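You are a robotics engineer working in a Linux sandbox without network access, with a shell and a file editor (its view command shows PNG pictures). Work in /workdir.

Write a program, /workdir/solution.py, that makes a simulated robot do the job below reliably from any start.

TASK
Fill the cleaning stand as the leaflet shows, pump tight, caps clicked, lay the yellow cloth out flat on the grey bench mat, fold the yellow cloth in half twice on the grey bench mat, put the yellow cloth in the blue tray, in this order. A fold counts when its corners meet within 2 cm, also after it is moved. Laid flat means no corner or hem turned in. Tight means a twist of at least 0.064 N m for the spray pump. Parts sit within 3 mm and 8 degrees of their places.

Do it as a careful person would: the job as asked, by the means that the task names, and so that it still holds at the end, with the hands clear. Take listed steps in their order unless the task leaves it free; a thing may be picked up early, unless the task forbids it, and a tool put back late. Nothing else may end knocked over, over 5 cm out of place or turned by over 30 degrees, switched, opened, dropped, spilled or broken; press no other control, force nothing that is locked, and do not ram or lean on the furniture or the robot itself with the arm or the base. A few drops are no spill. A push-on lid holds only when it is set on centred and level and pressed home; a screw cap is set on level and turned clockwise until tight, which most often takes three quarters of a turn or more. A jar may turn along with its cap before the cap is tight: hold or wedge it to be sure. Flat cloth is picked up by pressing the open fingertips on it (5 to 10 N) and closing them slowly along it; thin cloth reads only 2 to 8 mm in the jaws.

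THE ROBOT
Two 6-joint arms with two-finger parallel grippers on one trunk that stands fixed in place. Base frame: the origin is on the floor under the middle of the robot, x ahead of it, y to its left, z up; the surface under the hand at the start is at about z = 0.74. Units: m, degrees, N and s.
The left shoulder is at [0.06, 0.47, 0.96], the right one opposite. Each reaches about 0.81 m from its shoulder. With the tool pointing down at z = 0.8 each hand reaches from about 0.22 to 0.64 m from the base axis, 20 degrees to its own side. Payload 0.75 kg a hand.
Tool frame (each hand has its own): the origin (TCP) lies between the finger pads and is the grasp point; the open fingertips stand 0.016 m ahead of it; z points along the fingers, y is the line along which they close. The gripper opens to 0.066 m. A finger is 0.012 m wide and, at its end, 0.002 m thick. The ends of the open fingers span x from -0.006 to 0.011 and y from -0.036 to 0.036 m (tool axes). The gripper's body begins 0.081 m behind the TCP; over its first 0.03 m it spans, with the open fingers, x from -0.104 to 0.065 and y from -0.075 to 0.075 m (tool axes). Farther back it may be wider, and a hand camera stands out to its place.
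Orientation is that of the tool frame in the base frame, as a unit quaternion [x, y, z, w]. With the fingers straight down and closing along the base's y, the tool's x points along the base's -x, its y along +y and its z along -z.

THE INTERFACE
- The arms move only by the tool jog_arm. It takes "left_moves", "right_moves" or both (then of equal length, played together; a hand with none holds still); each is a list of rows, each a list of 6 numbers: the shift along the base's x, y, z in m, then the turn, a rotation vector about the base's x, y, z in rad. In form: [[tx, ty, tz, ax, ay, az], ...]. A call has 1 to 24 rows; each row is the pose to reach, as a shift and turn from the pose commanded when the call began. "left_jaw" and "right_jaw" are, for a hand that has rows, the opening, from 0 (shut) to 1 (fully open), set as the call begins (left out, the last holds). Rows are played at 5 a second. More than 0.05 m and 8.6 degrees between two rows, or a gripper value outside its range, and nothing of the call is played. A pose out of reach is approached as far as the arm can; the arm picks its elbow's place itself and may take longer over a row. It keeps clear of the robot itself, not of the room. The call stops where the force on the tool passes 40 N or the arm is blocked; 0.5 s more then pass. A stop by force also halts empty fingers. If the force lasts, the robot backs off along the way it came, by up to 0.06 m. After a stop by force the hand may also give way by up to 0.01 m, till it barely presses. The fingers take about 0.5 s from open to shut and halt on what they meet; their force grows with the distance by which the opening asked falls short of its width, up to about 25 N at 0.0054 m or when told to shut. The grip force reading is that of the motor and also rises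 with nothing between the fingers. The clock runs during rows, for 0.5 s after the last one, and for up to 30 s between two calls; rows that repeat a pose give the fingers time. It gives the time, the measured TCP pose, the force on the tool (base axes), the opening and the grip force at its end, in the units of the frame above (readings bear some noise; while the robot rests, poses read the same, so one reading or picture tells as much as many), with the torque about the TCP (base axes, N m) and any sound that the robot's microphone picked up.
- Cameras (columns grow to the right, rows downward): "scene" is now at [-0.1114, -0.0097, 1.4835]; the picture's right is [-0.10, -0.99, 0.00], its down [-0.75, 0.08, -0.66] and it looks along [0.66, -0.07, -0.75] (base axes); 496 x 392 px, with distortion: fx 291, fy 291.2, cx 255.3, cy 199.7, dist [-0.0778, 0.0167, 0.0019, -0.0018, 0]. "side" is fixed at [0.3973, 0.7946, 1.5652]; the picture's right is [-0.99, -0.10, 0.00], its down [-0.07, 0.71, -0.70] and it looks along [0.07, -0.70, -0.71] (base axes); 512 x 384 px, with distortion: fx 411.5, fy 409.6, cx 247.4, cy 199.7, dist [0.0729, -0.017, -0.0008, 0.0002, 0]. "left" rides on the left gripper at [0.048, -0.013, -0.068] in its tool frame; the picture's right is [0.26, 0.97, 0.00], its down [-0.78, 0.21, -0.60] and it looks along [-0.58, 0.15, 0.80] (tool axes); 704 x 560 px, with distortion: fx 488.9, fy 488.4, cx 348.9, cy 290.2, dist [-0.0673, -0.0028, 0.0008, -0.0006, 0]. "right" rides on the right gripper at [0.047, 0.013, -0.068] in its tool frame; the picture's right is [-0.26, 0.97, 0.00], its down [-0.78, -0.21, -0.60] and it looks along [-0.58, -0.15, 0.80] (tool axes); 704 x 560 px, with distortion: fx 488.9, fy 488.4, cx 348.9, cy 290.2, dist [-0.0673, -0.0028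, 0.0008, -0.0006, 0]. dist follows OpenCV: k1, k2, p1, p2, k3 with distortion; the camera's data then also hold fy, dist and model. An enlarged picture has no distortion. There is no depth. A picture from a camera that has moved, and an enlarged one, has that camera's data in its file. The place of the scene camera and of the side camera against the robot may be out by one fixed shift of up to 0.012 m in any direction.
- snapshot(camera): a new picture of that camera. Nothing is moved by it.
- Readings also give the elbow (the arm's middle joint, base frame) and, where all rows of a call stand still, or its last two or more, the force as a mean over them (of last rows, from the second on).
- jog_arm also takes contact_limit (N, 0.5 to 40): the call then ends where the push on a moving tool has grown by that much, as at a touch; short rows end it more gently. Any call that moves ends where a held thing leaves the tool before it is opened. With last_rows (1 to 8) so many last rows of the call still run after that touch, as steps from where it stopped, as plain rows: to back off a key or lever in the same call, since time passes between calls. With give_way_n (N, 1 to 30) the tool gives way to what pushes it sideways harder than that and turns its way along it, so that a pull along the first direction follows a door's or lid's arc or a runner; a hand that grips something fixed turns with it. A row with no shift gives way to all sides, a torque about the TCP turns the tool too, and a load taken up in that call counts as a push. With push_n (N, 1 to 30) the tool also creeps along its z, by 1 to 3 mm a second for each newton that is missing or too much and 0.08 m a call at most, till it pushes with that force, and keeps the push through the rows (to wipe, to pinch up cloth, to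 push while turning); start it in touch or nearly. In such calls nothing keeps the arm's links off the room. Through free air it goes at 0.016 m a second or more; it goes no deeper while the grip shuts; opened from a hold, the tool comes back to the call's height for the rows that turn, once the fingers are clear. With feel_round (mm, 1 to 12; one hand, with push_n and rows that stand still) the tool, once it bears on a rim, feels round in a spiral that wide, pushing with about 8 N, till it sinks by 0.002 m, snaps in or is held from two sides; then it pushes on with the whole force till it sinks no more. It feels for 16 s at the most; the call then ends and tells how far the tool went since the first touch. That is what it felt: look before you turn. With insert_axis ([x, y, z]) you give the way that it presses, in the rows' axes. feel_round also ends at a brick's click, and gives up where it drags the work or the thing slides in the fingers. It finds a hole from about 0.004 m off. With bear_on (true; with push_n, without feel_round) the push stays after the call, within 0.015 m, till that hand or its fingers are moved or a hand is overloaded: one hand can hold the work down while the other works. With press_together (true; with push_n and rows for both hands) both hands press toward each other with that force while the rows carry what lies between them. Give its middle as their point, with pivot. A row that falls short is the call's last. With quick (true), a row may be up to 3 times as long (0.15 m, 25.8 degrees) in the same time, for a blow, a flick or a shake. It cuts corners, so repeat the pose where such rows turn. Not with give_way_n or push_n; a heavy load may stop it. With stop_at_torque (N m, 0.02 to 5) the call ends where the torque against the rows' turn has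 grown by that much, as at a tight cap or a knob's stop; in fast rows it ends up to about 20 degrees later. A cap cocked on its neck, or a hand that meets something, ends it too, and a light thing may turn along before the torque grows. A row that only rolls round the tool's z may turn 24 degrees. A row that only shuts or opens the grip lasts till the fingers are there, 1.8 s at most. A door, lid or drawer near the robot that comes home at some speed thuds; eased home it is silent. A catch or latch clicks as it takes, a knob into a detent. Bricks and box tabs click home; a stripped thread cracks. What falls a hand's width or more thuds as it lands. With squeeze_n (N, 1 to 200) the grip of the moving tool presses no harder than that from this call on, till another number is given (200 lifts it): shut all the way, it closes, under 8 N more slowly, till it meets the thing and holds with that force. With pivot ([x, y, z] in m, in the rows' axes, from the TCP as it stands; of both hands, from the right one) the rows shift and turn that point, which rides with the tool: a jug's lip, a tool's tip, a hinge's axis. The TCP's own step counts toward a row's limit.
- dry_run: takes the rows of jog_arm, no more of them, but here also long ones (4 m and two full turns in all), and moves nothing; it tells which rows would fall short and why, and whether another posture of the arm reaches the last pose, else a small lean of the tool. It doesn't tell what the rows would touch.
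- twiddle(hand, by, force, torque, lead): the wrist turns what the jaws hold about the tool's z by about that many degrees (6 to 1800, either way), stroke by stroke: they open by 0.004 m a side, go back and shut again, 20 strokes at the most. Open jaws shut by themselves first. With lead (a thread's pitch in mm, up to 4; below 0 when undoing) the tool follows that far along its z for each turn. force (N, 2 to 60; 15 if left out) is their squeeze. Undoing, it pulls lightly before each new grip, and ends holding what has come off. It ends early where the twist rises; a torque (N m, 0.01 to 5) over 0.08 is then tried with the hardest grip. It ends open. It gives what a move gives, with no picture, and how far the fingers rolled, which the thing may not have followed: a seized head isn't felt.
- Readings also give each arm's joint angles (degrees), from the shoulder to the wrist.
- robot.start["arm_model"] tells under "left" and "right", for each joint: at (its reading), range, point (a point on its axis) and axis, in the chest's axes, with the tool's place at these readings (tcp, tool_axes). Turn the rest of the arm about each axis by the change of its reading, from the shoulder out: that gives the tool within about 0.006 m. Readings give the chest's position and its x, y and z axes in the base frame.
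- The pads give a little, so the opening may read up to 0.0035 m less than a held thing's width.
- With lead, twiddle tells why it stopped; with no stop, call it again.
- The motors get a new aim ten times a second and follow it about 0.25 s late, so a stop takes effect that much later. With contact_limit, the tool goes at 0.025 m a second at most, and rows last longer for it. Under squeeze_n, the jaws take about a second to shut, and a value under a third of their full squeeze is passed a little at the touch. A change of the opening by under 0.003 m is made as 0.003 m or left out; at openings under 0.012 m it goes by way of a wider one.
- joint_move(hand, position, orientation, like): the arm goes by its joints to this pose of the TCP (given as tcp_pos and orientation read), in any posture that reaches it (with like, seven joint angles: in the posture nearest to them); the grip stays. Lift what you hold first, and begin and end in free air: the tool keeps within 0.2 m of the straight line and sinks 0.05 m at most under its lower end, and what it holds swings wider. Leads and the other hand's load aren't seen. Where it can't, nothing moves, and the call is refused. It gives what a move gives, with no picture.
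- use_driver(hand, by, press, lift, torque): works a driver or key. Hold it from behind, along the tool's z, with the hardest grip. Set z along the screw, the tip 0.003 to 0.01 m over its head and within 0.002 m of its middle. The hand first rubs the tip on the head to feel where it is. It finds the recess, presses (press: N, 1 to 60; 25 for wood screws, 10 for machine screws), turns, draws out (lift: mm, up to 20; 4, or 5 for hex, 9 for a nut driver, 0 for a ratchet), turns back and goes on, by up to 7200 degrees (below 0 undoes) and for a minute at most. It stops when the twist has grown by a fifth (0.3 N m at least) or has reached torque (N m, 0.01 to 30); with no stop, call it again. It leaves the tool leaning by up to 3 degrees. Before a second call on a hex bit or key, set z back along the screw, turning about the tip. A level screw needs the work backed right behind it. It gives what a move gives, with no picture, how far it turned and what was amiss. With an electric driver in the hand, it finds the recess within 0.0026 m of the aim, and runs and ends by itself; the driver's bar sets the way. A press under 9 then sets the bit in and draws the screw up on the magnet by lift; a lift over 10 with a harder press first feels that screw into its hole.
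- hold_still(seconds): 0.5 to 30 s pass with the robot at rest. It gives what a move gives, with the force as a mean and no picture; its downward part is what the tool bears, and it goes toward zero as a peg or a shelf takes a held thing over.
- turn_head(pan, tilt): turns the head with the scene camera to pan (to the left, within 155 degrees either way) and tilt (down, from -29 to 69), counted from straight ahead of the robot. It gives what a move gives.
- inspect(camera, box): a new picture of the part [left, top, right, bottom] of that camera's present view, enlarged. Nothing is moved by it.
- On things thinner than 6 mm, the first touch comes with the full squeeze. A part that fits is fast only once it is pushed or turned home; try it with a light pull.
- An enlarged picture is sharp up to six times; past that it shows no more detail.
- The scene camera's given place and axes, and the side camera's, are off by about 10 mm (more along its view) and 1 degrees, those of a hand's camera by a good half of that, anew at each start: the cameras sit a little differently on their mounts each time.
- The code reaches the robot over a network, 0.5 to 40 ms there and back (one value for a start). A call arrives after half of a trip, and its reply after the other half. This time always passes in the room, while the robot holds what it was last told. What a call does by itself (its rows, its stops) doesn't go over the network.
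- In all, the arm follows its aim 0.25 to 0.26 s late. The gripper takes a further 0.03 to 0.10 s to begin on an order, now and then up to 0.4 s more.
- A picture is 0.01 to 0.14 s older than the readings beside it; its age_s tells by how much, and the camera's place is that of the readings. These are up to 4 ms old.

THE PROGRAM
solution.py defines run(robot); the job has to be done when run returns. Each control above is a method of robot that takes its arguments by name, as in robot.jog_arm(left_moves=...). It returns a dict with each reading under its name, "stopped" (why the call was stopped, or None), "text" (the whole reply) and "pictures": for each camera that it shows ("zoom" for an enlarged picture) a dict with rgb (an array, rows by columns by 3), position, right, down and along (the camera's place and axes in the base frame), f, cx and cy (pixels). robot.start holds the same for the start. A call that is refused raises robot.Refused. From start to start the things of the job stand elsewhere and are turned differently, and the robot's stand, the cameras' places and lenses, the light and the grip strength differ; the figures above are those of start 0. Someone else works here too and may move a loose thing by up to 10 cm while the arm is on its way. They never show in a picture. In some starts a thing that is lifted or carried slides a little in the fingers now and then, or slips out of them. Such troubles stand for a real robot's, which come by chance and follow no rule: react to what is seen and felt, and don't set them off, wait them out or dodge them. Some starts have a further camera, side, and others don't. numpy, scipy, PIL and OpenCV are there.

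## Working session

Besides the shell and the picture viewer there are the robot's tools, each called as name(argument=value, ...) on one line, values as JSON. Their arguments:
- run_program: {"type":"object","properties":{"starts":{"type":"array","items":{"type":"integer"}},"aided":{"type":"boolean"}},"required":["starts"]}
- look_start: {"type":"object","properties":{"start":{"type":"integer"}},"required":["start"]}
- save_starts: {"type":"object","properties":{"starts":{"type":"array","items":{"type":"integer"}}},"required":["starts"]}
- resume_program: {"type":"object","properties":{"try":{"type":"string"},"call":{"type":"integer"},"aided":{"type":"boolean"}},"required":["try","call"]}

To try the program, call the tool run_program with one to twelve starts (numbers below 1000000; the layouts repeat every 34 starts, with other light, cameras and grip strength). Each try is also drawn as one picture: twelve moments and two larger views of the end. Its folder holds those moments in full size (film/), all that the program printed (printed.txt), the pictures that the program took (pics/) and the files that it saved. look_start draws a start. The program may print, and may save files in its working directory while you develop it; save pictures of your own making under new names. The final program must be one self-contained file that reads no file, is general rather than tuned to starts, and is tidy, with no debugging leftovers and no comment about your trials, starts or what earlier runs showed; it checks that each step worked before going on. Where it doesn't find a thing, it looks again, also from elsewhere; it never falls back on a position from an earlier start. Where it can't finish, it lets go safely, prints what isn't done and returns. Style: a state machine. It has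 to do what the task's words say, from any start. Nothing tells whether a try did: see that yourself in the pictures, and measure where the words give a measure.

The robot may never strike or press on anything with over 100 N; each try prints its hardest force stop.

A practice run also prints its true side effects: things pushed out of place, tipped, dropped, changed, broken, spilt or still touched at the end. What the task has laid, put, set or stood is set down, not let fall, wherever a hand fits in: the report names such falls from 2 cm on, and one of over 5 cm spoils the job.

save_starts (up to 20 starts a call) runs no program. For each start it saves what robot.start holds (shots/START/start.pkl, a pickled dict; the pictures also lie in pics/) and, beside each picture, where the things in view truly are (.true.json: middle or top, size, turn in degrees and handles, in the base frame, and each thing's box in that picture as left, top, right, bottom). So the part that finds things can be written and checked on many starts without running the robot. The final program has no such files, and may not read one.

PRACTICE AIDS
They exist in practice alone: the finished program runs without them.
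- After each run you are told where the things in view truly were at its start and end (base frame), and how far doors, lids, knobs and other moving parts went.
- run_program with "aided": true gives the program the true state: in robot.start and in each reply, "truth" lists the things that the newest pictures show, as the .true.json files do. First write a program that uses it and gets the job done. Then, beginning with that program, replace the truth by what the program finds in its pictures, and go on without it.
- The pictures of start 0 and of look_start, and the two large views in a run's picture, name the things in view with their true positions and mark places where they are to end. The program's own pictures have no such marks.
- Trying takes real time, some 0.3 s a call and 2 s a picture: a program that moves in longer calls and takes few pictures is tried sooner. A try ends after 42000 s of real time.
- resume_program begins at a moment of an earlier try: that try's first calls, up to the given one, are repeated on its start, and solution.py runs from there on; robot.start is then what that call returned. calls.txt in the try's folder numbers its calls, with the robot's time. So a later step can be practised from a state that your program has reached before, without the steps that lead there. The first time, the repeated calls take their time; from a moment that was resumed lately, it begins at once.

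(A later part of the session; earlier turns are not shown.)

```bash
cd /workdir; cat parts/p85_cloth.py
```

```text
# ---------------------------------------------------------------- holding the cloth

TIP = Pose(FINGERTIP, np.eye(3))
PEEK = Pose([0.028, 0, -0.09], np.eye(3))
# How far a hand with the cloth in it may lean outward from its shoulder and sideways, the least first.
LEANS = sorted(itertools.product(np.arange(-24, 77, 4) * DEG, np.arange(-32, 33, 8) * DEG),
               key=lambda lean: np.hypot(lean[0], 1.5 * lean[1]))
SIDE = {"left": 1, "right": -1}
AHEAD, LEFT = np.eye(3)[:2]
LEAST_GAP, GOOD_GAP = 0.036, 0.06  # between the two arms


def cheapest(planner, options):
    """The plan, without its cost, for the best of the options; the planner raises Trouble where it finds none."""
    plans = []
    for option in options:
        with suppress(Trouble):
            plans.append(planner(*option))
    if not plans:
        raise Trouble("the cloth is out of reach")
    return min(plans, key=lambda plan: plan[0])[1:]


def gap_between(points, others):
    return min(cKDTree(points).query(others, distance_upper_bound=GOOD_GAP)[0].min(), GOOD_GAP)


def patch(corner, first, second):
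    """Points all over the parallelogram that two sides span from a corner."""
    shares = np.linspace(0, 1, 16)
    return (corner + shares[:, None, None] * first + shares[:, None] * second).reshape(-1, 3)


class Pinch:
    """A hold on a hem: one fingertip starts just outside it, the other one a bite inside."""

    def __init__(self, hem, inward, bite, layers=1):
        self.inward, self.bite, self.layers, self.opening = inward, bite, layers, bite + 0.008
        self.spot = at_height(hem + inward * (bite - self.opening / 2), TABLE)
        self.tool, self.yaw, self.pinned = None, 0.0, None
        self.flap, self.beside = bite, 0.0

    def tool_at(self, yaw, tilt):
        """The tool with its open fingertips on the table, the outer one lower by the cloth's thickness."""
        R = tool_down(yaw, tilt)
        R = turn(np.cross(self.closing(R), UP) * (self.layers * LAYER - 0.001) / self.opening) @ R
        return Pose(at_height(self.spot - R @ FINGERTIP, TABLE + fingertip_drop(R, self.opening)), R)

    def closing(self, R):
        """The way from the outer finger to the inner one."""
        return R[:, 1] * np.sign(R[:, 1] @ self.inward)

    def shift(self, shift):
        self.spot, self.tool = self.spot + at_height(shift, 0), self.tool.shifted(at_height(shift, 0))


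class Holder(Mover):
    """Takes hold of the cloth, carries it and lets it go."""

    def __init__(self, bench):
        super().__init__(bench)
        self.holding = []

    def look(self, layers=1):
        """The cloth's whole outline, with the hands out of the way."""
        self.park()
        rough = Outline(self.cell.view("scene"))
        view = self.cell.view("scene", rough.points, 0.04)
        self.bench.mark_cloth([view])
        return Outline(view, layers)

    def tip(self, hand):
        return self.cell.arms[hand].pose * TIP

    def arms_gap(self, poses, width):
        """How far the arms keep from each other, truly or as the robot reckons it from its readings."""
        if len(poses) < 2:
            return np.inf
        read = {hand: forward(hand, inverse(hand, poses[hand]) - self.cell.calibration.offsets(hand)) for hand in HANDS}
        return min(gap_between(*(arm_skin(hand, both[hand], width) for hand in HANDS)) for both in (poses, read))

    def ways_to(self, hand, pinch, most_skew, end):
        """Costs, yaws and tool poses for a pinch, the plainest first; end is a place and a turn for the wrist to get to."""
        ways = [(abs(tilt) + abs(skew) * 45 / max(most_skew, 45), bearing(pinch.inward) + (skew + flip) * DEG, tilt * DEG)
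                for skew in range(-most_skew, most_skew + 1, 15) for flip in (-90, 90) for tilt in range(-30, 46, 5)]
        for cost, yaw, tilt in sorted(ways):
            tool = pinch.tool_at(yaw, tilt)
            if all(within_reach(hand, pose, 20 * DEG) for pose in (tool, tool * PEEK)):
                first = inverse(hand, tool)[5]
                last = inverse(hand, Pose(end[0], tool_down(yaw + end[1])))[5] if end else first
                if not end or abs(last) < 150 * DEG and abs(last - first) < np.pi:
                    room = self.bench.arm_room(hand, tool, pinch.opening, ["cloth"])
                    if room > 0.001 and self.bench.arm_room(hand, tool * PEEK, JAW_SPAN, ["cloth"]) > 0.008:
                        yield cost + posture_cost(hand, tool) + abs(last) / DEG / 10 + 15 * (room < 0.005), yaw, tool

    def plan_pinches(self, pinches, most_skew, ends=None):
        """Give the pinches the best tool poses that go together; returns what they cost."""
        ways = [[(*way, arm_skin(hand, way[2], pinch.opening)) for way in itertools.islice(
            self.ways_to(hand, pinch, most_skew, ends and ends[hand]), 8 if len(pinches) == 1 else 60)]
            for hand, pinch in pinches.items()]
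        best = np.inf, None
        for choice in sorted(itertools.product(*ways), key=lambda choice: sum(way[0] for way in choice)):
            cost = sum(way[0] for way in choice)
            if cost < best[0] and (len(choice) == 1 or gap_between(choice[0][3], choice[1][3]) > LEAST_GAP):
                gap = min(self.arms_gap({hand: way[2] * back for hand, way in zip(pinches, choice)}, width)
                          for back, width in ((UNTURNED, 0.045), (PEEK, JAW_SPAN)))
                cost += 1.5 * max(GOOD_GAP - gap, 0) / MM
                best = (cost, choice) if gap > LEAST_GAP and cost < best[0] else best
        if not best[1]:
            raise Trouble("the cloth is out of reach")
        for pinch, way in zip(pinches.values(), best[1]):
            pinch.yaw, pinch.tool = way[1:3]
        return best[0]

    def held_at(self, hand, tip, R):
        """The tool with its fingertips there that leans least from R, within reach and clear of the things."""
        outward = unit(at_height(tip - SHOULDER[hand], 0))
        for out, aside in LEANS:
            pose = Pose(tip, turn(np.cross(outward, UP) * out + outward * aside) @ R) * TIP.inverse()
            roll, pitch = inverse(hand, pose)[3:5]
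            if (within_reach(hand, pose, 22 * DEG) and abs(roll) < 70 * DEG and 23 * DEG < pitch < 116 * DEG
                    and self.bench.arm_room(hand, pose, 0.025, ["cloth"]) > 0.003):
                return pose
        raise Trouble(f"the {hand} hand cannot hold the cloth where it has to")

    def shifted_hold(self, hand, shift):
        """The tool with its fingertips shifted from where they are, or as near to that as the arm gets."""
        tip = self.tip(hand).shifted(shift)
        try:
            return self.held_at(hand, tip.p, tip.R)
        except Trouble:
            return pulled_in(hand, tip * TIP.inverse())

    def posed(self, pinches, tips, turning=0.0, upright=True):
        """Tool poses that have the pinched spots at these places, turned by that much; two hands lean apart."""
        middle = np.mean(list(tips.values()), 0)
        for apart in (12, 24, 36) if upright else (0, 8, 16):
            poses = {hand: self.held_at(hand, tips[hand], turn(np.cross(unit(middle - tips[hand]), UP) * apart * DEG)
                                        @ rot_z(turning) @ (tool_down(pinch.yaw) if upright else pinch.tool.R))
                     for hand, pinch in pinches.items()}
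            if self.arms_gap(poses, 0.02) > LEAST_GAP:
                return poses
        raise Trouble("the hands would come too near each other")

    def sweep(self, waypoints, step=0.03):
        """Lead the fingertips straight from one set of tool poses to the next, and check that they keep the cloth."""
        if not waypoints:
            return
        arms = self.cell.arms
        paths = {hand: [arms[hand].pose] for hand in waypoints[0]}
        for poses in waypoints:
            legs = {hand: (path[-1] * TIP, poses[hand] * TIP) for hand, path in paths.items()}
            shares = max((eased(start.offset_to(end), step) for start, end in legs.values()), key=len)
            for hand, (start, end) in legs.items():
                paths[hand] += [start.toward(end, share) * TIP.inverse() for share in shares]
        self.cell.follow({hand: path[1:] for hand, path in paths.items()})
        note("  swept", [(hand, (arms[hand].pose.p - path[-1].p) * 1e3, arms[hand].width) for hand, path in paths.items()])
        if any(arms[hand].width < 0.0008 for hand in self.holding):
            raise Trouble("the cloth has slipped out of the fingers")

    def peek(self, pinches):
        """Go above the pinches with open fingers; returns the outline that each hand's camera sees."""
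        self.park(set(HANDS) - set(pinches))
        self.travel({hand: pinch.tool * PEEK for hand, pinch in pinches.items()}, JAW_SPAN)
        return {hand: Outline(self.cell.view(hand), pinch.layers) for hand, pinch in pinches.items()}

    def take(self, pinches):
        """Press the open fingertips on the cloth, close them along it and lift it a little."""
        cell, arms = self.cell, self.cell.arms
        above = {z: {hand: pinch.tool.shifted(UP * z * MM) for hand, pinch in pinches.items()} for z in (70, 35, 20, 1)}
        cell.move_both(above[70], 0.03, {hand: pinch.opening for hand, pinch in pinches.items()}, squeeze_n=200)
        self.sweep([above[20]], 0.02)
        self.sweep([above[1]], 0.008)
        self.press_down(pinches)
        for hand, pinch in pinches.items():
            pinch.pinned = self.tip(hand).p + pinch.closing(arms[hand].pose.R) * arms[hand].width / 2
        self.holding = list(pinches)
        self.close_slowly(pinches)
        note("  pinched", [(hand, (arms[hand].pose.p - pinches[hand].tool.p) * 1e3, arms[hand].width) for hand in pinches])
        self.sweep([above[35]], 0.015)
        for hand in pinches:
            if not arms[hand].anchored:
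                cell.anchor(hand, arms[hand].pose.shifted(UP * 0.015))
        probe("taken")

    def press_down(self, pinches):
        """Push harder, a few newtons at a time, till the fingertips are down and sink no more."""
        arms, pressing = self.cell.arms, list(pinches)
        for _ in range(4):
            before = {hand: arms[hand].pose.p[2] for hand in pressing}
            self.cell.play({hand: [arms[hand].aim + arms[hand].pushing(-UP * 4)] for hand in pressing})
            note("  press", [(hand, (arms[hand].pose.p - pinches[hand].tool.p) * 1e3, arms[hand].force) for hand in pressing])
            pressing = [hand for hand in pressing if arms[hand].force[2] < 12
                        and not before[hand] - 0.0015 < arms[hand].pose.p[2] < pinches[hand].tool.p[2] + 0.002]
            if not pressing:
                break

    def close_slowly(self, pinches):
        for share in (0.65, 0.3, 0):
            self.cell.grip({hand: pinch.opening * share for hand, pinch in pinches.items()}, 1 if share else 2)

    def let_go(self, outward=np.zeros(3)):
        """Open the fingers, stroke the held hem that way, and lift them off."""
        hands = self.holding
        self.cell.grip({hand: self.cell.arms[hand].width + 0.018 for hand in hands}, 2, squeeze_n=200)
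        self.holding = []
        self.sweep([{hand: self.shifted_hold(hand, outward + UP * rise) for hand in hands} for rise in (0.008, 0.07)], 0.02)

    def put_down(self):
        """Lower whatever is held of the cloth, and let go of it."""
        hands, self.holding = [hand for hand in self.holding if self.cell.arms[hand].width > 0.0008], []
        if hands:
            self.sweep([{hand: self.shifted_hold(hand, UP * (TABLE + 0.03 - self.tip(hand).p[2])) for hand in hands}])
            self.holding = hands
            self.let_go()


# ---------------------------------------------------------------- spreading the cloth

BITE, BESIDE = 0.035, 0.016
HANGING = CLOTH_SIDE - BITE
# The way of a single held corner, from the work place: high enough for the cloth to hang free, then down to its near left.
TRAIL = np.array([[0.15, 0, 0.42], [0.24, -0.12, 0.4], [0.18, -0.05, 0.27], [0.035, 0.125, 0.014]])


def turning_to_square(left, right):
    """How far two corners have to be turned to lie side by side."""
    return wrap(np.pi / 2 - bearing(left.place - right.place))


def laying_line(start, end, hanging):
    """Distances along the table and heights through which a hanging cloth is laid down taut, with a drag at first."""
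    slack = max(start - end - hanging - 0.02, 0)
    return [(start, hanging + 0.002), (start - 0.028, hanging - 0.01), (start - slack - 0.06, hanging - 0.04),
            (end + 0.06, 0.06), (end, 0.014)]


class Spreader(Holder):
    """Gets the cloth flat by hanging it from two corners, or by drawing one corner out."""

    def __init__(self, bench):
        super().__init__(bench)
        self.chance = np.random.default_rng(0)
        self.area_when_hung = 0.0

    def near_edge(self):
        """How near to the robot the cloth may lie on the mat."""
        return max(self.bench.mat_point(0.008, 0)[0], PLATFORM_EDGE[0] + 0.085)

    def crowding(self, points):
        """How much the things crowd a cloth that covers these points."""
        return sum(max(0, 1 - thing.distance(points + UP * 0.01).min() / 0.04) ** 2 for thing in self.bench.others())

    def work_place(self):
        """The middle of the near hem, for a cloth that lies clear of the things and near to both hands."""
        square = patch(-LEFT * CLOTH_SIDE / 2, AHEAD * CLOTH_SIDE, LEFT * CLOTH_SIDE)
        near, tray = self.near_edge(), self.bench.things["tray"].pose.p
        places = [np.array([near + x, tray[1] + y, TABLE]) for x in (0, 0.01) for y in np.arange(0.24, 0.42, 0.005)]
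        return min(places, key=lambda place: self.crowding(square + place) + abs(place[1]) - place[0])

    def choices(self, outline, place, stuck):
        """The corners and pairs of corners by which to take the cloth, each with its worth."""
        def trust(corner):
            return 0.1 + 0.9 * corner.quality

        options = []
        for corner in outline.corners:
            pull = at_height(place + LEFT * 0.13 - corner.place, 0)
            gain = ramp(length(pull), 0.03, 0.1) * (1 - 0.5 * unit(pull) @ corner.inward) / 1.5
            options.append((trust(corner) * (1 + corner.sharpness if stuck else 0.25 * gain + 0.02), (corner,)))
        for pair in itertools.permutations(outline.corners, 2):
            if 0.12 < length(pair[0].place - pair[1].place) < 0.33:
                run = min(outline.run_between(*pair), outline.run_between(*pair[::-1]))
                ease = 1 - 0.15 * abs(turning_to_square(*pair)) - (pair[0].place[0] + pair[1].place[0]) / 2 + place[0]
                options.append((trust(pair[0]) * trust(pair[1]) * ease * (0.1 + np.exp(-((run - CLOTH_SIDE) / 0.07) ** 2)), pair))
        return options

    def open_up(self, outline, boldness):
        """Do the likeliest thing to get the cloth flat; with more boldness, unlikelier things get their turn.

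        A cloth that is still small after it has hung from two corners, and no larger than before, is stuck in itself.
< truncated lines 282-299 >
...)
            self.take(pinches)
            self.sweep(waypoints)
            if len(corners) == 2:
                self.lay_out(pinches, place, turning_to_square(*corners))
                self.area_when_hung = outline.area * (len(self.holding) == 2)
            self.let_go(-AHEAD * 0.01)
            return
        raise Trouble("no corner of the cloth is within reach")

    def plan_drag(self, hand, place, corner, stuck):
        """One hand draws a corner to the near left of the work place; a stuck cloth is hung and turned on the way."""
        goal, far = place + TRAIL[-1], place + TRAIL[1] if stuck else corner.place
        turning = wrap(bearing(far - goal) - bearing(corner.inward))
        turning = wrap(2 * turning + np.pi) / 2 if stuck else np.clip(turning, -70 * DEG, 70 * DEG)
        pinches = {hand: Pinch(corner.place, corner.inward, self.chance.uniform(0.02, 0.03) if stuck else 0.044)}
        cost, spot = self.plan_pinches(pinches, 15 if stuck else 90, {hand: (goal, turning)}), pinches[hand].spot
        if stuck:
            stations = zip([(spot + place + TRAIL[0]) / 2, *(place + TRAIL)], (0, 0.5, 1, 1, 1))
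        else:
            rise = 0.03 + 0.12 * ramp(unit(goal - spot) @ corner.inward, 0, 0.7)
            stations = [(spot + (goal - spot) * share + UP * z, share) for share, z in ((0.2, rise), (0.6, rise), (1, 0))]
        return cost, pinches, [self.posed(pinches, {hand: tip}, turning * share) for tip, share in stations]

    def plan_hang(self, place, *pair):
        """Both hands lift a corner each, and bring them side by side over the work place."""
        turning, along = turning_to_square(*pair), unit(pair[0].place - pair[1].place)
        if abs(turning) > 125 * DEG:
            raise Trouble("the arms would cross")
        pinches = {}
        for hand, corner in zip(HANDS, pair):
            hem = corner.edges[np.argmax(corner.edges @ along * -SIDE[hand])]
            inward = np.cross(hem, UP) * np.sign(np.cross(hem, UP) @ corner.inward)
            pinches[hand] = Pinch(corner.place + (corner.inward @ hem) * hem * BESIDE * 1.4, inward, BITE)
        self.plan_pinches(pinches, 90, {hand: (place + LEFT * SIDE[hand] * 0.135, turning) for hand in HANDS})
        start, gap = (pinches["left"].spot + pinches["right"].spot) / 2, length(pinches["left"].spot - pinches["right"].spot)
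        waypoints = []
        for share, z in ((0, 0.12), (0.3, 0.2), (0.65, 0.27), (1, HANGING + 0.055)):
            middle, half = start + (place + AHEAD * 0.15 - start) * share + UP * z, (gap + (0.19 - gap) * share) / 2
            tips = {hand: middle + rot_z(turning * share) @ along * SIDE[hand] * half for hand in HANDS}
            waypoints.append(self.posed(pinches, tips, turning * share))
        self.plan_lay(pinches, place, 0.13, turning)
        return pinches, waypoints

    def level_with(self, pinches, place, half, turning, ahead, z):
        """Tool poses for a hem that hangs square to the work place."""
        return self.posed(pinches, {hand: place + [ahead, SIDE[hand] * half, z] for hand in HANDS}, turning)

    def plan_lay(self, pinches, place, half, turning):
        """The way on which the hanging cloth is laid down toward the robot, from as far ahead as there is room."""
        hem = np.outer(np.linspace(-1, 1, 16) * CLOTH_SIDE / 2, LEFT) + place + UP * 0.01
        for ahead in np.arange(0.36, 0.265, -0.01):
            if self.bench.room(hem + AHEAD * ahead, ["cloth", "tray"]).min() > 0.008:
                spots = [(ahead, HANGING + 0.03)] + laying_line(ahead, min(BITE, ahead - 0.28), HANGING)
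                try:
                    return [self.level_with(pinches, place, half, turning, *spot) for spot in spots]
                except Trouble:
                    continue
        raise Trouble("there is no room to lay the cloth out")

    def half_gap(self):
        return length(self.tip("left").p - self.tip("right").p) / 2

    def pull_taut(self, pinches, place, turning):
        """Take the hands apart till the cloth holds them back; returns whether it did within one side's length."""
        lags = []
        for half in np.arange(0.103, CLOTH_SIDE / 2 + 0.005, 0.007):
            self.sweep([self.level_with(pinches, place, half, turning, 0.15, HANGING + 0.055)])
            lags.append(half - self.half_gap())
            note("  stretch", half * 2e3, self.half_gap() * 2e3)
            if lags[-1] > min(min(lags) + 0.003, 0.006):
                return True
        return False

    def lay_out(self, pinches, place, turning):
        """Pull the held hem taut and lay the cloth down; corners that prove to be opposite are not laid side by side."""
        taut = self.pull_taut(pinches, place, turning)
        probe("hang")
        if not taut:
            self.cell.grip({"left": 0.04}, 2)
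            self.holding = ["right"]
            self.park(["left"])
            self.sweep([self.posed({"right": pinches["right"]}, {"right": tip}, turning) for tip in place + TRAIL])
            return
        waypoints = self.plan_lay(pinches, place, self.half_gap() - 0.001, turning)
        note("  lay from", (waypoints[0]["left"] * TIP).p[0] - place[0])
        self.sweep(waypoints[:1], 0.025)
        self.cell.grip(dict.fromkeys(HANDS, 0), 3)
        self.sweep(waypoints[1:], 0.015)
        probe("laid")


# ---------------------------------------------------------------- folding the cloth and putting it away

FLAP_LOSS = {1: 0.003, 2: 0.003}  # by how much the hem lands short of where it was pinched, for so many layers
STACK_BITE = 0.052


class Folder(Spreader):
    """Folds the flat cloth corner to corner, and lays the folded cloth in the tray."""

    def __init__(self, bench):
        super().__init__(bench)
        self.open_sides = [-LEFT, AHEAD]

    def near_pinches(self, quad, layers, ends=None):
        """Pinches for both hands by the corners of the quad's near side."""
        along = unit(quad[1] - quad[0])
        pinches = {hand: Pinch(corner + along * SIDE[hand] * BESIDE, np.cross(UP, along), BITE, layers)
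                   for hand, corner in zip(HANDS, quad)}
        self.plan_pinches(pinches, 15, ends)
        return pinches

    def strip_places(self):
        """The corners of strips that the first fold may leave, pointing ahead, the handiest first."""
        places, near = [], self.near_edge()
        for y, skew in itertools.product(np.arange(-0.15, 0.05, 0.01), np.arange(-24, 1, 6) * DEG):
            ahead, left = heading(skew) * CLOTH_SIDE, heading(skew + np.pi / 2) * CLOTH_SIDE / 2
            corner = np.array([near + left[0] / 2, y, TABLE]) - left / 2
            cost = self.crowding(patch(corner - 0.25 * left, ahead, 1.3 * left)) + 4 * abs(y + 0.06) + 0.8 * abs(skew)
            places.append((cost, corner + np.array([left, 0 * left, ahead, ahead + left])))
        return [quad for _, quad in sorted(places, key=lambda place: place[0])]

    def plan_first_fold(self, quad):
        """Pinches on the near hem, the way on which the far half is then laid down sideways, and where it ends."""
        for strip in self.strip_places()[:12]:
            ends, along = strip[1:3], unit(strip[2] - strip[1])
            turning, left = wrap(bearing(along) - bearing(quad[1] - quad[0])), np.cross(UP, along)
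            with suppress(Trouble):
                self.near_pinches(strip, 2)
                pinches = self.near_pinches(quad, 1, {hand: (end, turning) for hand, end in zip(HANDS, ends)})
                spots = np.array([pinch.spot for pinch in pinches.values()])
                half, above = (spots[0] - spots[1]) / 2, ends.mean(0) - left * 0.045
                rise = [spots.mean(0) + AHEAD * x + UP * z for x, z in ((0.04, 0.13), (0.11, HANGING + 0.03))]
                stations = [(middle, 0) for middle in rise]
                stations += [(at_height(rise[1] + (above - rise[1]) * share, TABLE + HANGING + 0.045), share)
                             for share in (1 / 3, 2 / 3, 1)]
                stations += [(ends.mean(0) + left * back + UP * z, 1) for back, z in (
                    (-0.045, HANGING + 0.002), (-0.017, HANGING - 0.01), (0.045, HANGING - 0.04), (0.16, 0.115))]
                return pinches, [self.posed(pinches, {hand: middle + rot_z(turning * share) @ half * SIDE[hand] * 0.99
                                                      for hand in HANDS}, turning * share) for middle, share in stations], ends
        raise Trouble("there is no room to fold the cloth")

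    def plan_second_fold(self, quad):
        """Pinches on the strip's near end, the way on which they draw it a little nearer, and where its far end then is."""
        pinches = self.near_pinches(quad, 2)
        spots, ahead = np.mean([pinch.spot for pinch in pinches.values()], 0), unit(quad[2:].mean(0) - quad[:2].mean(0))
        shift = ahead * min(0.01, 0.31 - spots[0])
        self.posed(pinches, {hand: pinch.spot + shift + ahead * 0.19 + UP * 0.02 for hand, pinch in pinches.items()}, upright=False)
        lifted = self.posed(pinches, {hand: pinch.spot + shift + UP * 0.09 for hand, pinch in pinches.items()}, upright=False)
        return pinches, [lifted], quad[[3, 2]] + shift - ahead * 0.07

    def sight_corner(self, hand, outline, pinch, place, inward):
        """The corner that a pinch belongs to, as the hand's camera sees it; the pinch is moved along with it."""
        seen = corner_near([outline], place, inward, 0.02)
        note("  corner", hand, None if seen is None else (seen - place) * 1e3)
        if seen is not None:
            pinch.shift(seen - place)
            return seen
        line = pinch.spot + np.outer(np.arange(-0.06, 0.02, 0.001), pinch.inward) + UP * pinch.layers * LAYER
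        hem = line[outline.view.pick(outline.mask, outline.view.project(line)).argmax()]
        off = (hem - pinch.spot) @ pinch.inward + pinch.bite - pinch.opening / 2
        if abs(off) > 0.015:
            raise Trouble("the cloth is not where it was")
        pinch.shift(pinch.inward * off)
        return place + pinch.inward * off

    def sight_ends(self, guesses, way, reach, layers):
        """Where the ends of the side that lies on the table are, as far as the head's or the hands' cameras see them."""
        along = unit(guesses[1] - guesses[0])
        inwards, found = [unit(along * side - way) for side in (1, -1)], [None, None]
        for cameras in (["scene"], HANDS):
            if any(place is None for place in found):
                outlines = [Outline(self.cell.view(camera, *((guesses, 0.08) if camera == "scene" else ())), layers)
                            for camera in cameras]
                found = [corner_near(outlines, guess, inward, reach) if place is None else place
                         for place, guess, inward in zip(found, guesses, inwards)]
                note("  ends", cameras, [f if f is None else (f - g)[:2] * 1e3 for f, g in zip(found, guesses)])
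                probe("ends", found)
        shifts = [place - guess for place, guess in zip(found, guesses) if place is not None]
        return np.array(found) if len(shifts) == 2 else guesses + sum(shifts)

    def take_corners(self, quad, pinches):
        """Take the near side, and note how far from its corners each hand holds it."""
        along, inward = unit(quad[1] - quad[0]), pinches["left"].inward
        corners = [self.sight_corner(hand, near, pinches[hand], corner, unit(inward + along * SIDE[hand]))
                   for (hand, near), corner in zip(self.peek(pinches).items(), quad)]
        self.take(pinches)
        for pinch, corner in zip(pinches.values(), corners):
            pinch.flap, pinch.beside = (pinch.pinned - corner) @ inward, (pinch.pinned - corner) @ along
        note("  flaps", {h: (p.flap * 1e3, p.beside * 1e3, self.cell.arms[h].width * 1e3) for h, p in pinches.items()})

    def fold(self, quad, pinches, waypoints, ends):
        """Take the near side along the waypoints, then lay its corners on those of the opposite side."""
        layers = pinches["left"].layers
        sense = -1 if layers == 1 else 1

        def short_of(back, z):
            """Tool poses that far short of where the held corners would come to lie on the ends."""
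            tips = {hand: end + along * pinch.beside - way * (pinch.flap - FLAP_LOSS[layers] + back)
                    for (hand, pinch), end in zip(pinches.items(), ends)}
            return self.posed(pinches, {hand: at_height(tip, TABLE + z) for hand, tip in tips.items()},
                              wrap(bearing(along) - bearing(quad[1] - quad[0])), upright=layers == 1)

        note("  FOLD", layers, ends, {h: (bearing(-p.tool.R[:, 0]) / DEG, angle_between(p.tool.R[:, 2], -UP) / DEG) for h, p in pinches.items()})
        self.take_corners(quad, pinches)
        self.sweep(waypoints[:-4], 0.025)
        self.sweep(waypoints[-4:], 0.015)
        landing = [(0.06, 0.08), (0.012, 0.02 + 2 * layers * LAYER), (0, 0.009 + 2 * layers * LAYER)]
        for reach, stations in ((0.06, [(0.125, 0.115)]), (0.025, landing)):
            way = np.cross(UP, unit(ends[1] - ends[0])) * sense
            ends = self.sight_ends(ends, way, reach, layers)
            along = unit(ends[1] - ends[0])
            way = np.cross(UP, along) * sense
            self.sweep([short_of(*station) for station in stations], 0.013)
        probe("folded")
        self.let_go(way * 0.015)
        self.open_sides[layers - 1] = way

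    def stow(self, outline):
        """Lift the folded cloth by its four corners and lay it down along the tray's diagonal."""
        quad, tray = outline.quad(), self.bench.things["tray"].pose
        corner = quad[(quad @ sum(self.open_sides)).argmax()]
        inward, diagonal = unit(quad.mean(0) - corner), 2 * length(quad.mean(0) - corner)
        way = max((tray.R @ heading(angle * DEG) for angle in range(45, 360, 90)), key=lambda way: -way @ inward)
        turning = wrap(bearing(-way) - bearing(inward))
        pinch = Pinch(corner, inward, STACK_BITE, 4)
        pinches, hanging = {"right": pinch}, diagonal - STACK_BITE
        self.plan_pinches(pinches, 15, {"right": (tray.p, turning)})
        waypoints = [self.posed(pinches, {"right": pinch.spot + inward * 0.03 + UP * (hanging + 0.05)})]
        line = [(0.125, hanging + 0.04)] + laying_line(0.125, STACK_BITE - 0.01 - diagonal / 2, hanging)
        waypoints += [self.posed(pinches, {"right": tray.p - way * back + UP * (z + 0.016)}, turning) for back, z in line]
        self.sight_corner("right", self.peek(pinches)["right"], pinch, corner, inward)
        self.take(pinches)
        self.sweep(waypoints[:1], 0.015)
        probe("stack up")
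        self.sweep(waypoints[1:2], 0.02)
        self.sweep(waypoints[2:], 0.012)
        probe("stack down")
        self.let_go(way * 0.015)
        self.open_sides = [rot_z(turning) @ side for side in self.open_sides]
```

```bash
cd /workdir; cat parts/p90_job.py; cat parts/p80_outline.py; cat dev/e9.py; cat dev/e_probe.py
```

```text
# ---------------------------------------------------------------- the state machine

STEPS = [("mount", "spray bottle"), ("mount", "spray pump"), ("tighten", "spray pump"), ("mount", "blue cap"),
         ("click", "blue cap"), ("mount", "dust brush"), ("mount", "swab tube"), ("mount", "green cap"),
         ("click", "green cap"), ("mount", "dust blower")]
CLOTH_STEPS = ["lay the cloth out flat", "fold the cloth", "fold the cloth again", "put the cloth in the tray"]
MOST_TRIES = {"survey": 3, "mount": 7, "tighten": 10, "click": 3, "spread": 24, "fold": 10, "stow": 5, "recover": 40}


def folds_shown(outline):
    """How many neat folds the cloth has by its outline, or None if it has no neat shape."""
    quad = outline.quad()
    sides, fill = sides_of(quad), outline.area / area_of(quad)
    note("  SHAPE", sides * 1e3, length(quad[:2] - quad[2:]) * 1e3, "fill %.3f area %.3f" % (fill, outline.area / 0.09),
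         [round(c.quality, 1) for c in outline.corners])
    short, long = sides[::2], sides[1::2]
    square = all(corner_near([outline], point, unit(quad.mean(0) - point), 0.012, 0.5) is not None for point in quad)
    if square and outline.area > 0.93 * CLOTH_SIDE ** 2 and sides.min() > 0.281 and sides.max() < 0.32:
        return 0
    if fill > 0.9 and long.min() > 0.27 and long.max() < 0.325 and short.min() > 0.12 and short.max() < 0.175:
        return 1
    if fill > 0.88 and sides.min() > 0.115 and sides.max() < 0.185:
        return 2
    return None


class Job:
    """Each state does one thing, checks it and returns the next state; any trouble leads to recover."""

    def __init__(self, robot):
        self.cell = Cell(robot)
        self.bench = Bench(self.cell)
        self.fitter, self.folder = Fitter(self.bench), Folder(self.bench)
        self.tries, self.fastened = Counter(), set()
        self.name, self.transfer, self.outline = None, None, None
        self.folds_made, self.cloth_done = 0, 0
        self.resume = self.survey

    def run(self):
        state = self.survey
        while state:
            try:
                note("STATE", state.__name__, self.name)
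                state = state()
            except Trouble as trouble:
                note(f"Trouble in {state.__name__}: {trouble}.")
                state = self.recover if self.may_try("recover") else self.finish

    def may_try(self, action, name=None):
        self.tries[action, name] += 1
        return self.tries[action, name] <= MOST_TRIES[action]

    def is_done(self, action, name):
        return name in (self.bench.mounted if action == "mount" else self.fastened)

    def survey(self):
        if not self.may_try("survey"):
            return self.finish
        for hand in HANDS:
            self.cell.anchor(hand, PARKED[hand])
        self.bench.survey()
        probe("survey")
        self.resume = self.choose
        return self.choose

    def choose(self):
        """The first step at the stand that is still to be done and may still be tried."""
        self.fastened &= self.bench.mounted
        for action, name in STEPS:
            base = MOUNTS[name][0] if action == "mount" else name
            if not self.is_done(action, name) and base in self.bench.mounted | {"stand"} and self.may_try(action, name):
                self.name = name
                return {"mount": self.fetch, "tighten": self.tighten, "click": self.click}[action]
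        self.resume = self.judge_cloth
        return self.judge_cloth

    def fetch(self):
        """Pick the part up; if that hand cannot mount it so, put it where it can be taken better."""
        fitter, bench = self.fitter, self.bench
        if self.name not in bench.things:
            self.search()
        self.transfer, direct = fitter.plan(self.name)
        between = self.transfer.place.tool * self.transfer.grip.held
        fitter.pick(self.transfer)
        if direct:
            return self.mount
        fitter.set_down(self.transfer.place.tool, between)
        return self.choose

    def search(self):
        """Look for a missing part with the hands' cameras, over another stretch of the mat each time."""
        self.fitter.park()
        stretch = (0.2, 0.45, 0.1, 0.65)[self.tries["mount", self.name] % 4]
        self.bench.refresh(self.bench.look_round(self.bench.mat_point(0.26, stretch)))
        if self.name not in self.bench.things:
            raise Trouble(f"the {self.name} is not in sight")

    def mount(self):
        fitter, name = self.fitter, self.name
        fitter.carry(self.transfer.place.tool.shifted(UP * (entry_of(name) + 0.025)))
        seat = fitter.insert()
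        fitter.let_go(self.transfer.grip.opening(0.009))
        fitter.check_mount(name, seat)
        probe("mounted", name)
        if name.endswith("cap") and "snap" in self.cell.heard:
            self.fastened.add(name)
        return self.choose

    def tighten(self):
        fitter = self.fitter
        stuck, down = fitter.tighten(), fitter.screwed_down()
        note("  screwed", stuck, down * 1e3)
        probe("mounted", self.name)
        if stuck and down > THREAD_TRAVEL:
            self.fastened.add(self.name)
        elif stuck:
            fitter.stuck_strokes = 1
        return self.choose

    def click(self):
        fitter, name = self.fitter, self.name
        clicked = fitter.press_home(name)
        fitter.check_mount(name, self.bench.seat(name))
        probe("mounted", name)
        if clicked:
            self.fastened.add(name)
        return self.choose

    def judge_cloth(self):
        """Look how far the cloth has got; only folds that were made from the flat count."""
        self.outline = self.folder.look(2 ** self.folds_made)
        probe("judge")
        folds = folds_shown(self.outline)
        if folds is None or folds > self.folds_made:
            self.cloth_done = self.folds_made = 0
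            return self.spread if self.may_try("spread") else self.finish
        self.cloth_done = folds + 1
        if folds < 2:
            return self.fold if self.may_try("fold") else self.finish
        if np.abs(self.bench.things["tray"].pose.local(self.outline.points)[:, :2]).max() < 0.107:
            self.cloth_done = len(CLOTH_STEPS)
            return self.finish
        return self.stow if self.may_try("stow") else self.finish

    def spread(self):
        self.folder.open_up(self.outline, boldness=min(0.15 * (self.tries["spread", None] - 1), 1.0))
        return self.judge_cloth

    def fold(self):
        """Make the next fold; a cloth that lies where it cannot be folded is laid out anew."""
        folder, quad = self.folder, self.outline.quad()
        try:
            plan = (folder.plan_first_fold if self.cloth_done == 1 else folder.plan_second_fold)(quad)
        except Trouble as trouble:
            note("  no plan", trouble)
            return self.spread
        self.folds_made = self.cloth_done
        folder.fold(quad, *plan)
        return self.judge_cloth

    def stow(self):
        self.bench.find_again("tray")
        self.folder.stow(self.outline)
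        return self.judge_cloth

    def let_go_safely(self):
        self.folder.put_down()
        if self.fitter.load:
            self.fitter.put_back()
        for hand in HANDS:
            self.fitter.withdraw(hand)

    def recover(self):
        """Empty the hands, take them out of the way, and look where things are now."""
        self.let_go_safely()
        if self.resume == self.choose:
            self.bench.refresh()
        return self.resume

    def finish(self):
        try:
            self.let_go_safely()
        except Trouble as trouble:
            note(f"The hands are not clear: {trouble}.")
        left = [f"{action} the {name}" for action, name in STEPS if not self.is_done(action, name)]
        left += CLOTH_STEPS[self.cloth_done:]
        note("Not done: " + ", ".join(left) + "." if left else "The job is done.")


def run(robot):
    Job(robot).run()
# ---------------------------------------------------------------- seeing the cloth

CLOTH_SIDE, LAYER = 0.30, 0.004
OUTLINE_STEP = 0.002


def cloth_mask(view):
    """The pixels of the largest yellow patch."""
    redness, blueness, bright = np.moveaxis(tones(view), -1, 0)
    yellow = (blueness < -0.4) & (redness > -0.15) & (redness < 0.1 - 0.22 * blueness) & (bright > -1.8)
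    yellow = cv2.morphologyEx(yellow.astype(np.uint8), cv2.MORPH_OPEN, np.ones((3, 3)))
    count, labels, stats, _ = cv2.connectedComponentsWithStats(yellow)
    if count < 2 or stats[1:, cv2.CC_STAT_AREA].max() < 300:
        raise Trouble("the cloth is not in sight")
    return ndimage.binary_fill_holes(labels == 1 + stats[1:, cv2.CC_STAT_AREA].argmax())


class Corner:
    """A corner of the cloth's outline: where it is, the ways along its two edges, and how like a sewn corner it is."""

    def __init__(self, points, shown, index):
        self.index, self.place = index, points[index]
        near, far = (points.take(index + np.array([steps, -steps]), 0, mode="wrap") for steps in (5, 22))
        self.edges = unit(far - near)
        self.inward = unit(self.edges.sum(0))
        tip_angle, angle = angle_between(*(near - self.place)), angle_between(*(far - self.place))
        self.quality = ramp(tip_angle, 140 * DEG, 100 * DEG) * ramp(angle, 135 * DEG, 100 * DEG)
        self.sharpness = ramp(angle, 80 * DEG, 50 * DEG)
        self.quality *= shown.take(index + np.arange(-10, 11), mode="wrap").all()


class Outline:
    """The cloth's outline, anticlockwise, as one picture shows it if the cloth lies so many layers high."""

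    def __init__(self, view, layers=1):
        self.view, self.mask = view, cloth_mask(view)
        contours = cv2.findContours(self.mask.astype(np.uint8), cv2.RETR_EXTERNAL, cv2.CHAIN_APPROX_NONE)[0]
        pixels = ndimage.gaussian_filter1d(max(contours, key=len)[:, 0].astype(float), 1.2, 0, mode="wrap")
        points = view.on_level(pixels, TABLE + layers * LAYER)
        area = np.cross(points, np.roll(points, -1, 0))[:, 2].sum() / 2
        points, self.area = points[::int(np.sign(area))], abs(area)
        run = np.r_[0, np.cumsum(length(np.diff(points, axis=0)))]
        self.points = np.array([np.interp(np.arange(0, run[-1], OUTLINE_STEP), run, axis) for axis in points.T]).T
        self.shown = view.shows(view.project(self.points), 3)
        self.middle = (self.points.min(0) + self.points.max(0)) / 2
        bend = sum(self.bends(steps) for steps in (4, 8, 14)) / 3
        peaks = np.flatnonzero((bend == ndimage.maximum_filter1d(bend, 25, mode="wrap")) & (bend > 35 * DEG))
        self.corners = [Corner(self.points, self.shown, index) for index in peaks]

    def bends(self, steps):
        """How far the outline turns left at each point, taken over so many steps either way."""
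        before, after = self.points - np.roll(self.points, steps, 0), np.roll(self.points, -steps, 0) - self.points
        return np.arctan2(np.cross(before, after)[:, 2], (before * after).sum(1))

    def run_between(self, first, second):
        """The length of the outline from one corner on to the other."""
        return (second.index - first.index) % len(self.points) * OUTLINE_STEP

    def quad(self):
        """The four outermost points: near left, near right, far right, far left."""
        skew = cv2.minAreaRect(self.points[:, :2].astype(np.float32))[2]
        skew = ((skew + 45) % 90 - 45) * DEG
        return np.array([self.points[(self.points @ heading(skew + way * DEG)).argmax()] for way in (135, 225, 315, 45)])

    def height_on_ray(self, eye, point):
        """Where the ray from another eye to a point of the table first meets this picture's cloth, from below; or None."""
        ray = point + np.outer(np.arange(0, 0.07, 0.002), (eye - point) / (eye - point)[2])
        pixels = self.view.project(ray)
        meets = self.view.pick(self.mask, pixels) & self.view.shows(pixels)
        return ray[meets.argmax()] if meets.any() else None


def corner_near(outlines, place, inward, reach, least_quality=0.15):
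    """Where the outlines have a corner that opens that way, within reach of the place; or None."""
    found = [corner.place for outline in outlines for corner in outline.corners
             if corner.quality > least_quality and length(corner.place - place) < reach and corner.inward @ inward > 0.8]
    return np.mean(found, 0) if found else None


def sides_of(quad):
    """The lengths of the near, right, far and left side."""
    return length(np.roll(quad, -1, 0) - quad)


def area_of(quad):
    return length(np.cross(quad[2] - quad[0], quad[3] - quad[1])) / 2


exec(open('/workdir/dev/e_common.py').read())
exec(open('/workdir/dev/e_probe.py').read())
def exp(robot):
    global JOB
    JOB=Job(robot); JOB.run()
def cloth_truth(tag):
    t=TAP.truth.get('yellow cloth')
    if not t: return
    C=np.array(t['own_corners']); D=length(C[:,None]-C[None])
    note('  TRUE',tag,'open',t['lies_open'],'top',t['top_z'],(C*1e3).ravel().round().astype(int),'d01 12 23 30 02 13',(D[[0,1,2,3,0,1],[1,2,3,0,2,3]]*1e3).round().astype(int))
def probe(tag,name=None):
    c,b=JOB.cell,JOB.bench
    if tag=='survey':
        v=c.calibration.values; pickle.dump(v,open('cal.pkl','wb')); save(b)
        note('  found',[(n[-6:],((t.point(t.shape.height/2)-TAP.truth[n]['centre'])*1e3).round(1).tolist()) for n,t in b.things.items() if n in TAP.truth and n in PARTS],'missing',set(PARTS)-set(b.things))
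    elif tag=='twist':
        T=TAP.last['left_wrist_torque']; a=c.arms['left']; lag=(a.aim-a.q)[5]/DEG
        c.view('scene',b.things['spray bottle'].point(0.06),0.07); p,bo=TAP.truth.get('spray pump'),TAP.truth.get('spray bottle')
        if p and bo: note('  TRUE twist Tz',T[2],'lag %.2f'%lag,'pump',p['yaw'],'bottle',bo['yaw'],'rel',(p['yaw']-bo['yaw']+180)%360-180,'z',p['centre'][2],bo['centre'][2],'tilt',p['tilt'],bo['tilt'])
    elif tag=='mounted':
        save(b)
        if TAP.truth: note('  TRUE',name,tru(name),tru(MOUNTS[name][0]))
    elif tag=='judge':
        save(b); cloth_truth(tag)
    elif tag=='ends':
        t=TAP.truth.get('yellow cloth')
        if t: C=np.array(t['own_corners']); note('  TRUE ends',[None if f is None else ((f-C[length((C-f)[:,:2]).argmin()])*1e3).round().astype(int).tolist() for f in name],(C*1e3).ravel().round().astype(int))
    elif TAP.truth:
        tips=[a.pose.p for h,a in c.arms.items() if h in JOB.folder.holding]
        pts=np.array(tips+[np.array(p) for p in TAP.truth['yellow cloth']['own_corners']]+[at_height(p,TABLE) for p in tips])
        c.view('scene',pts,0.05); cloth_truth(tag)
```

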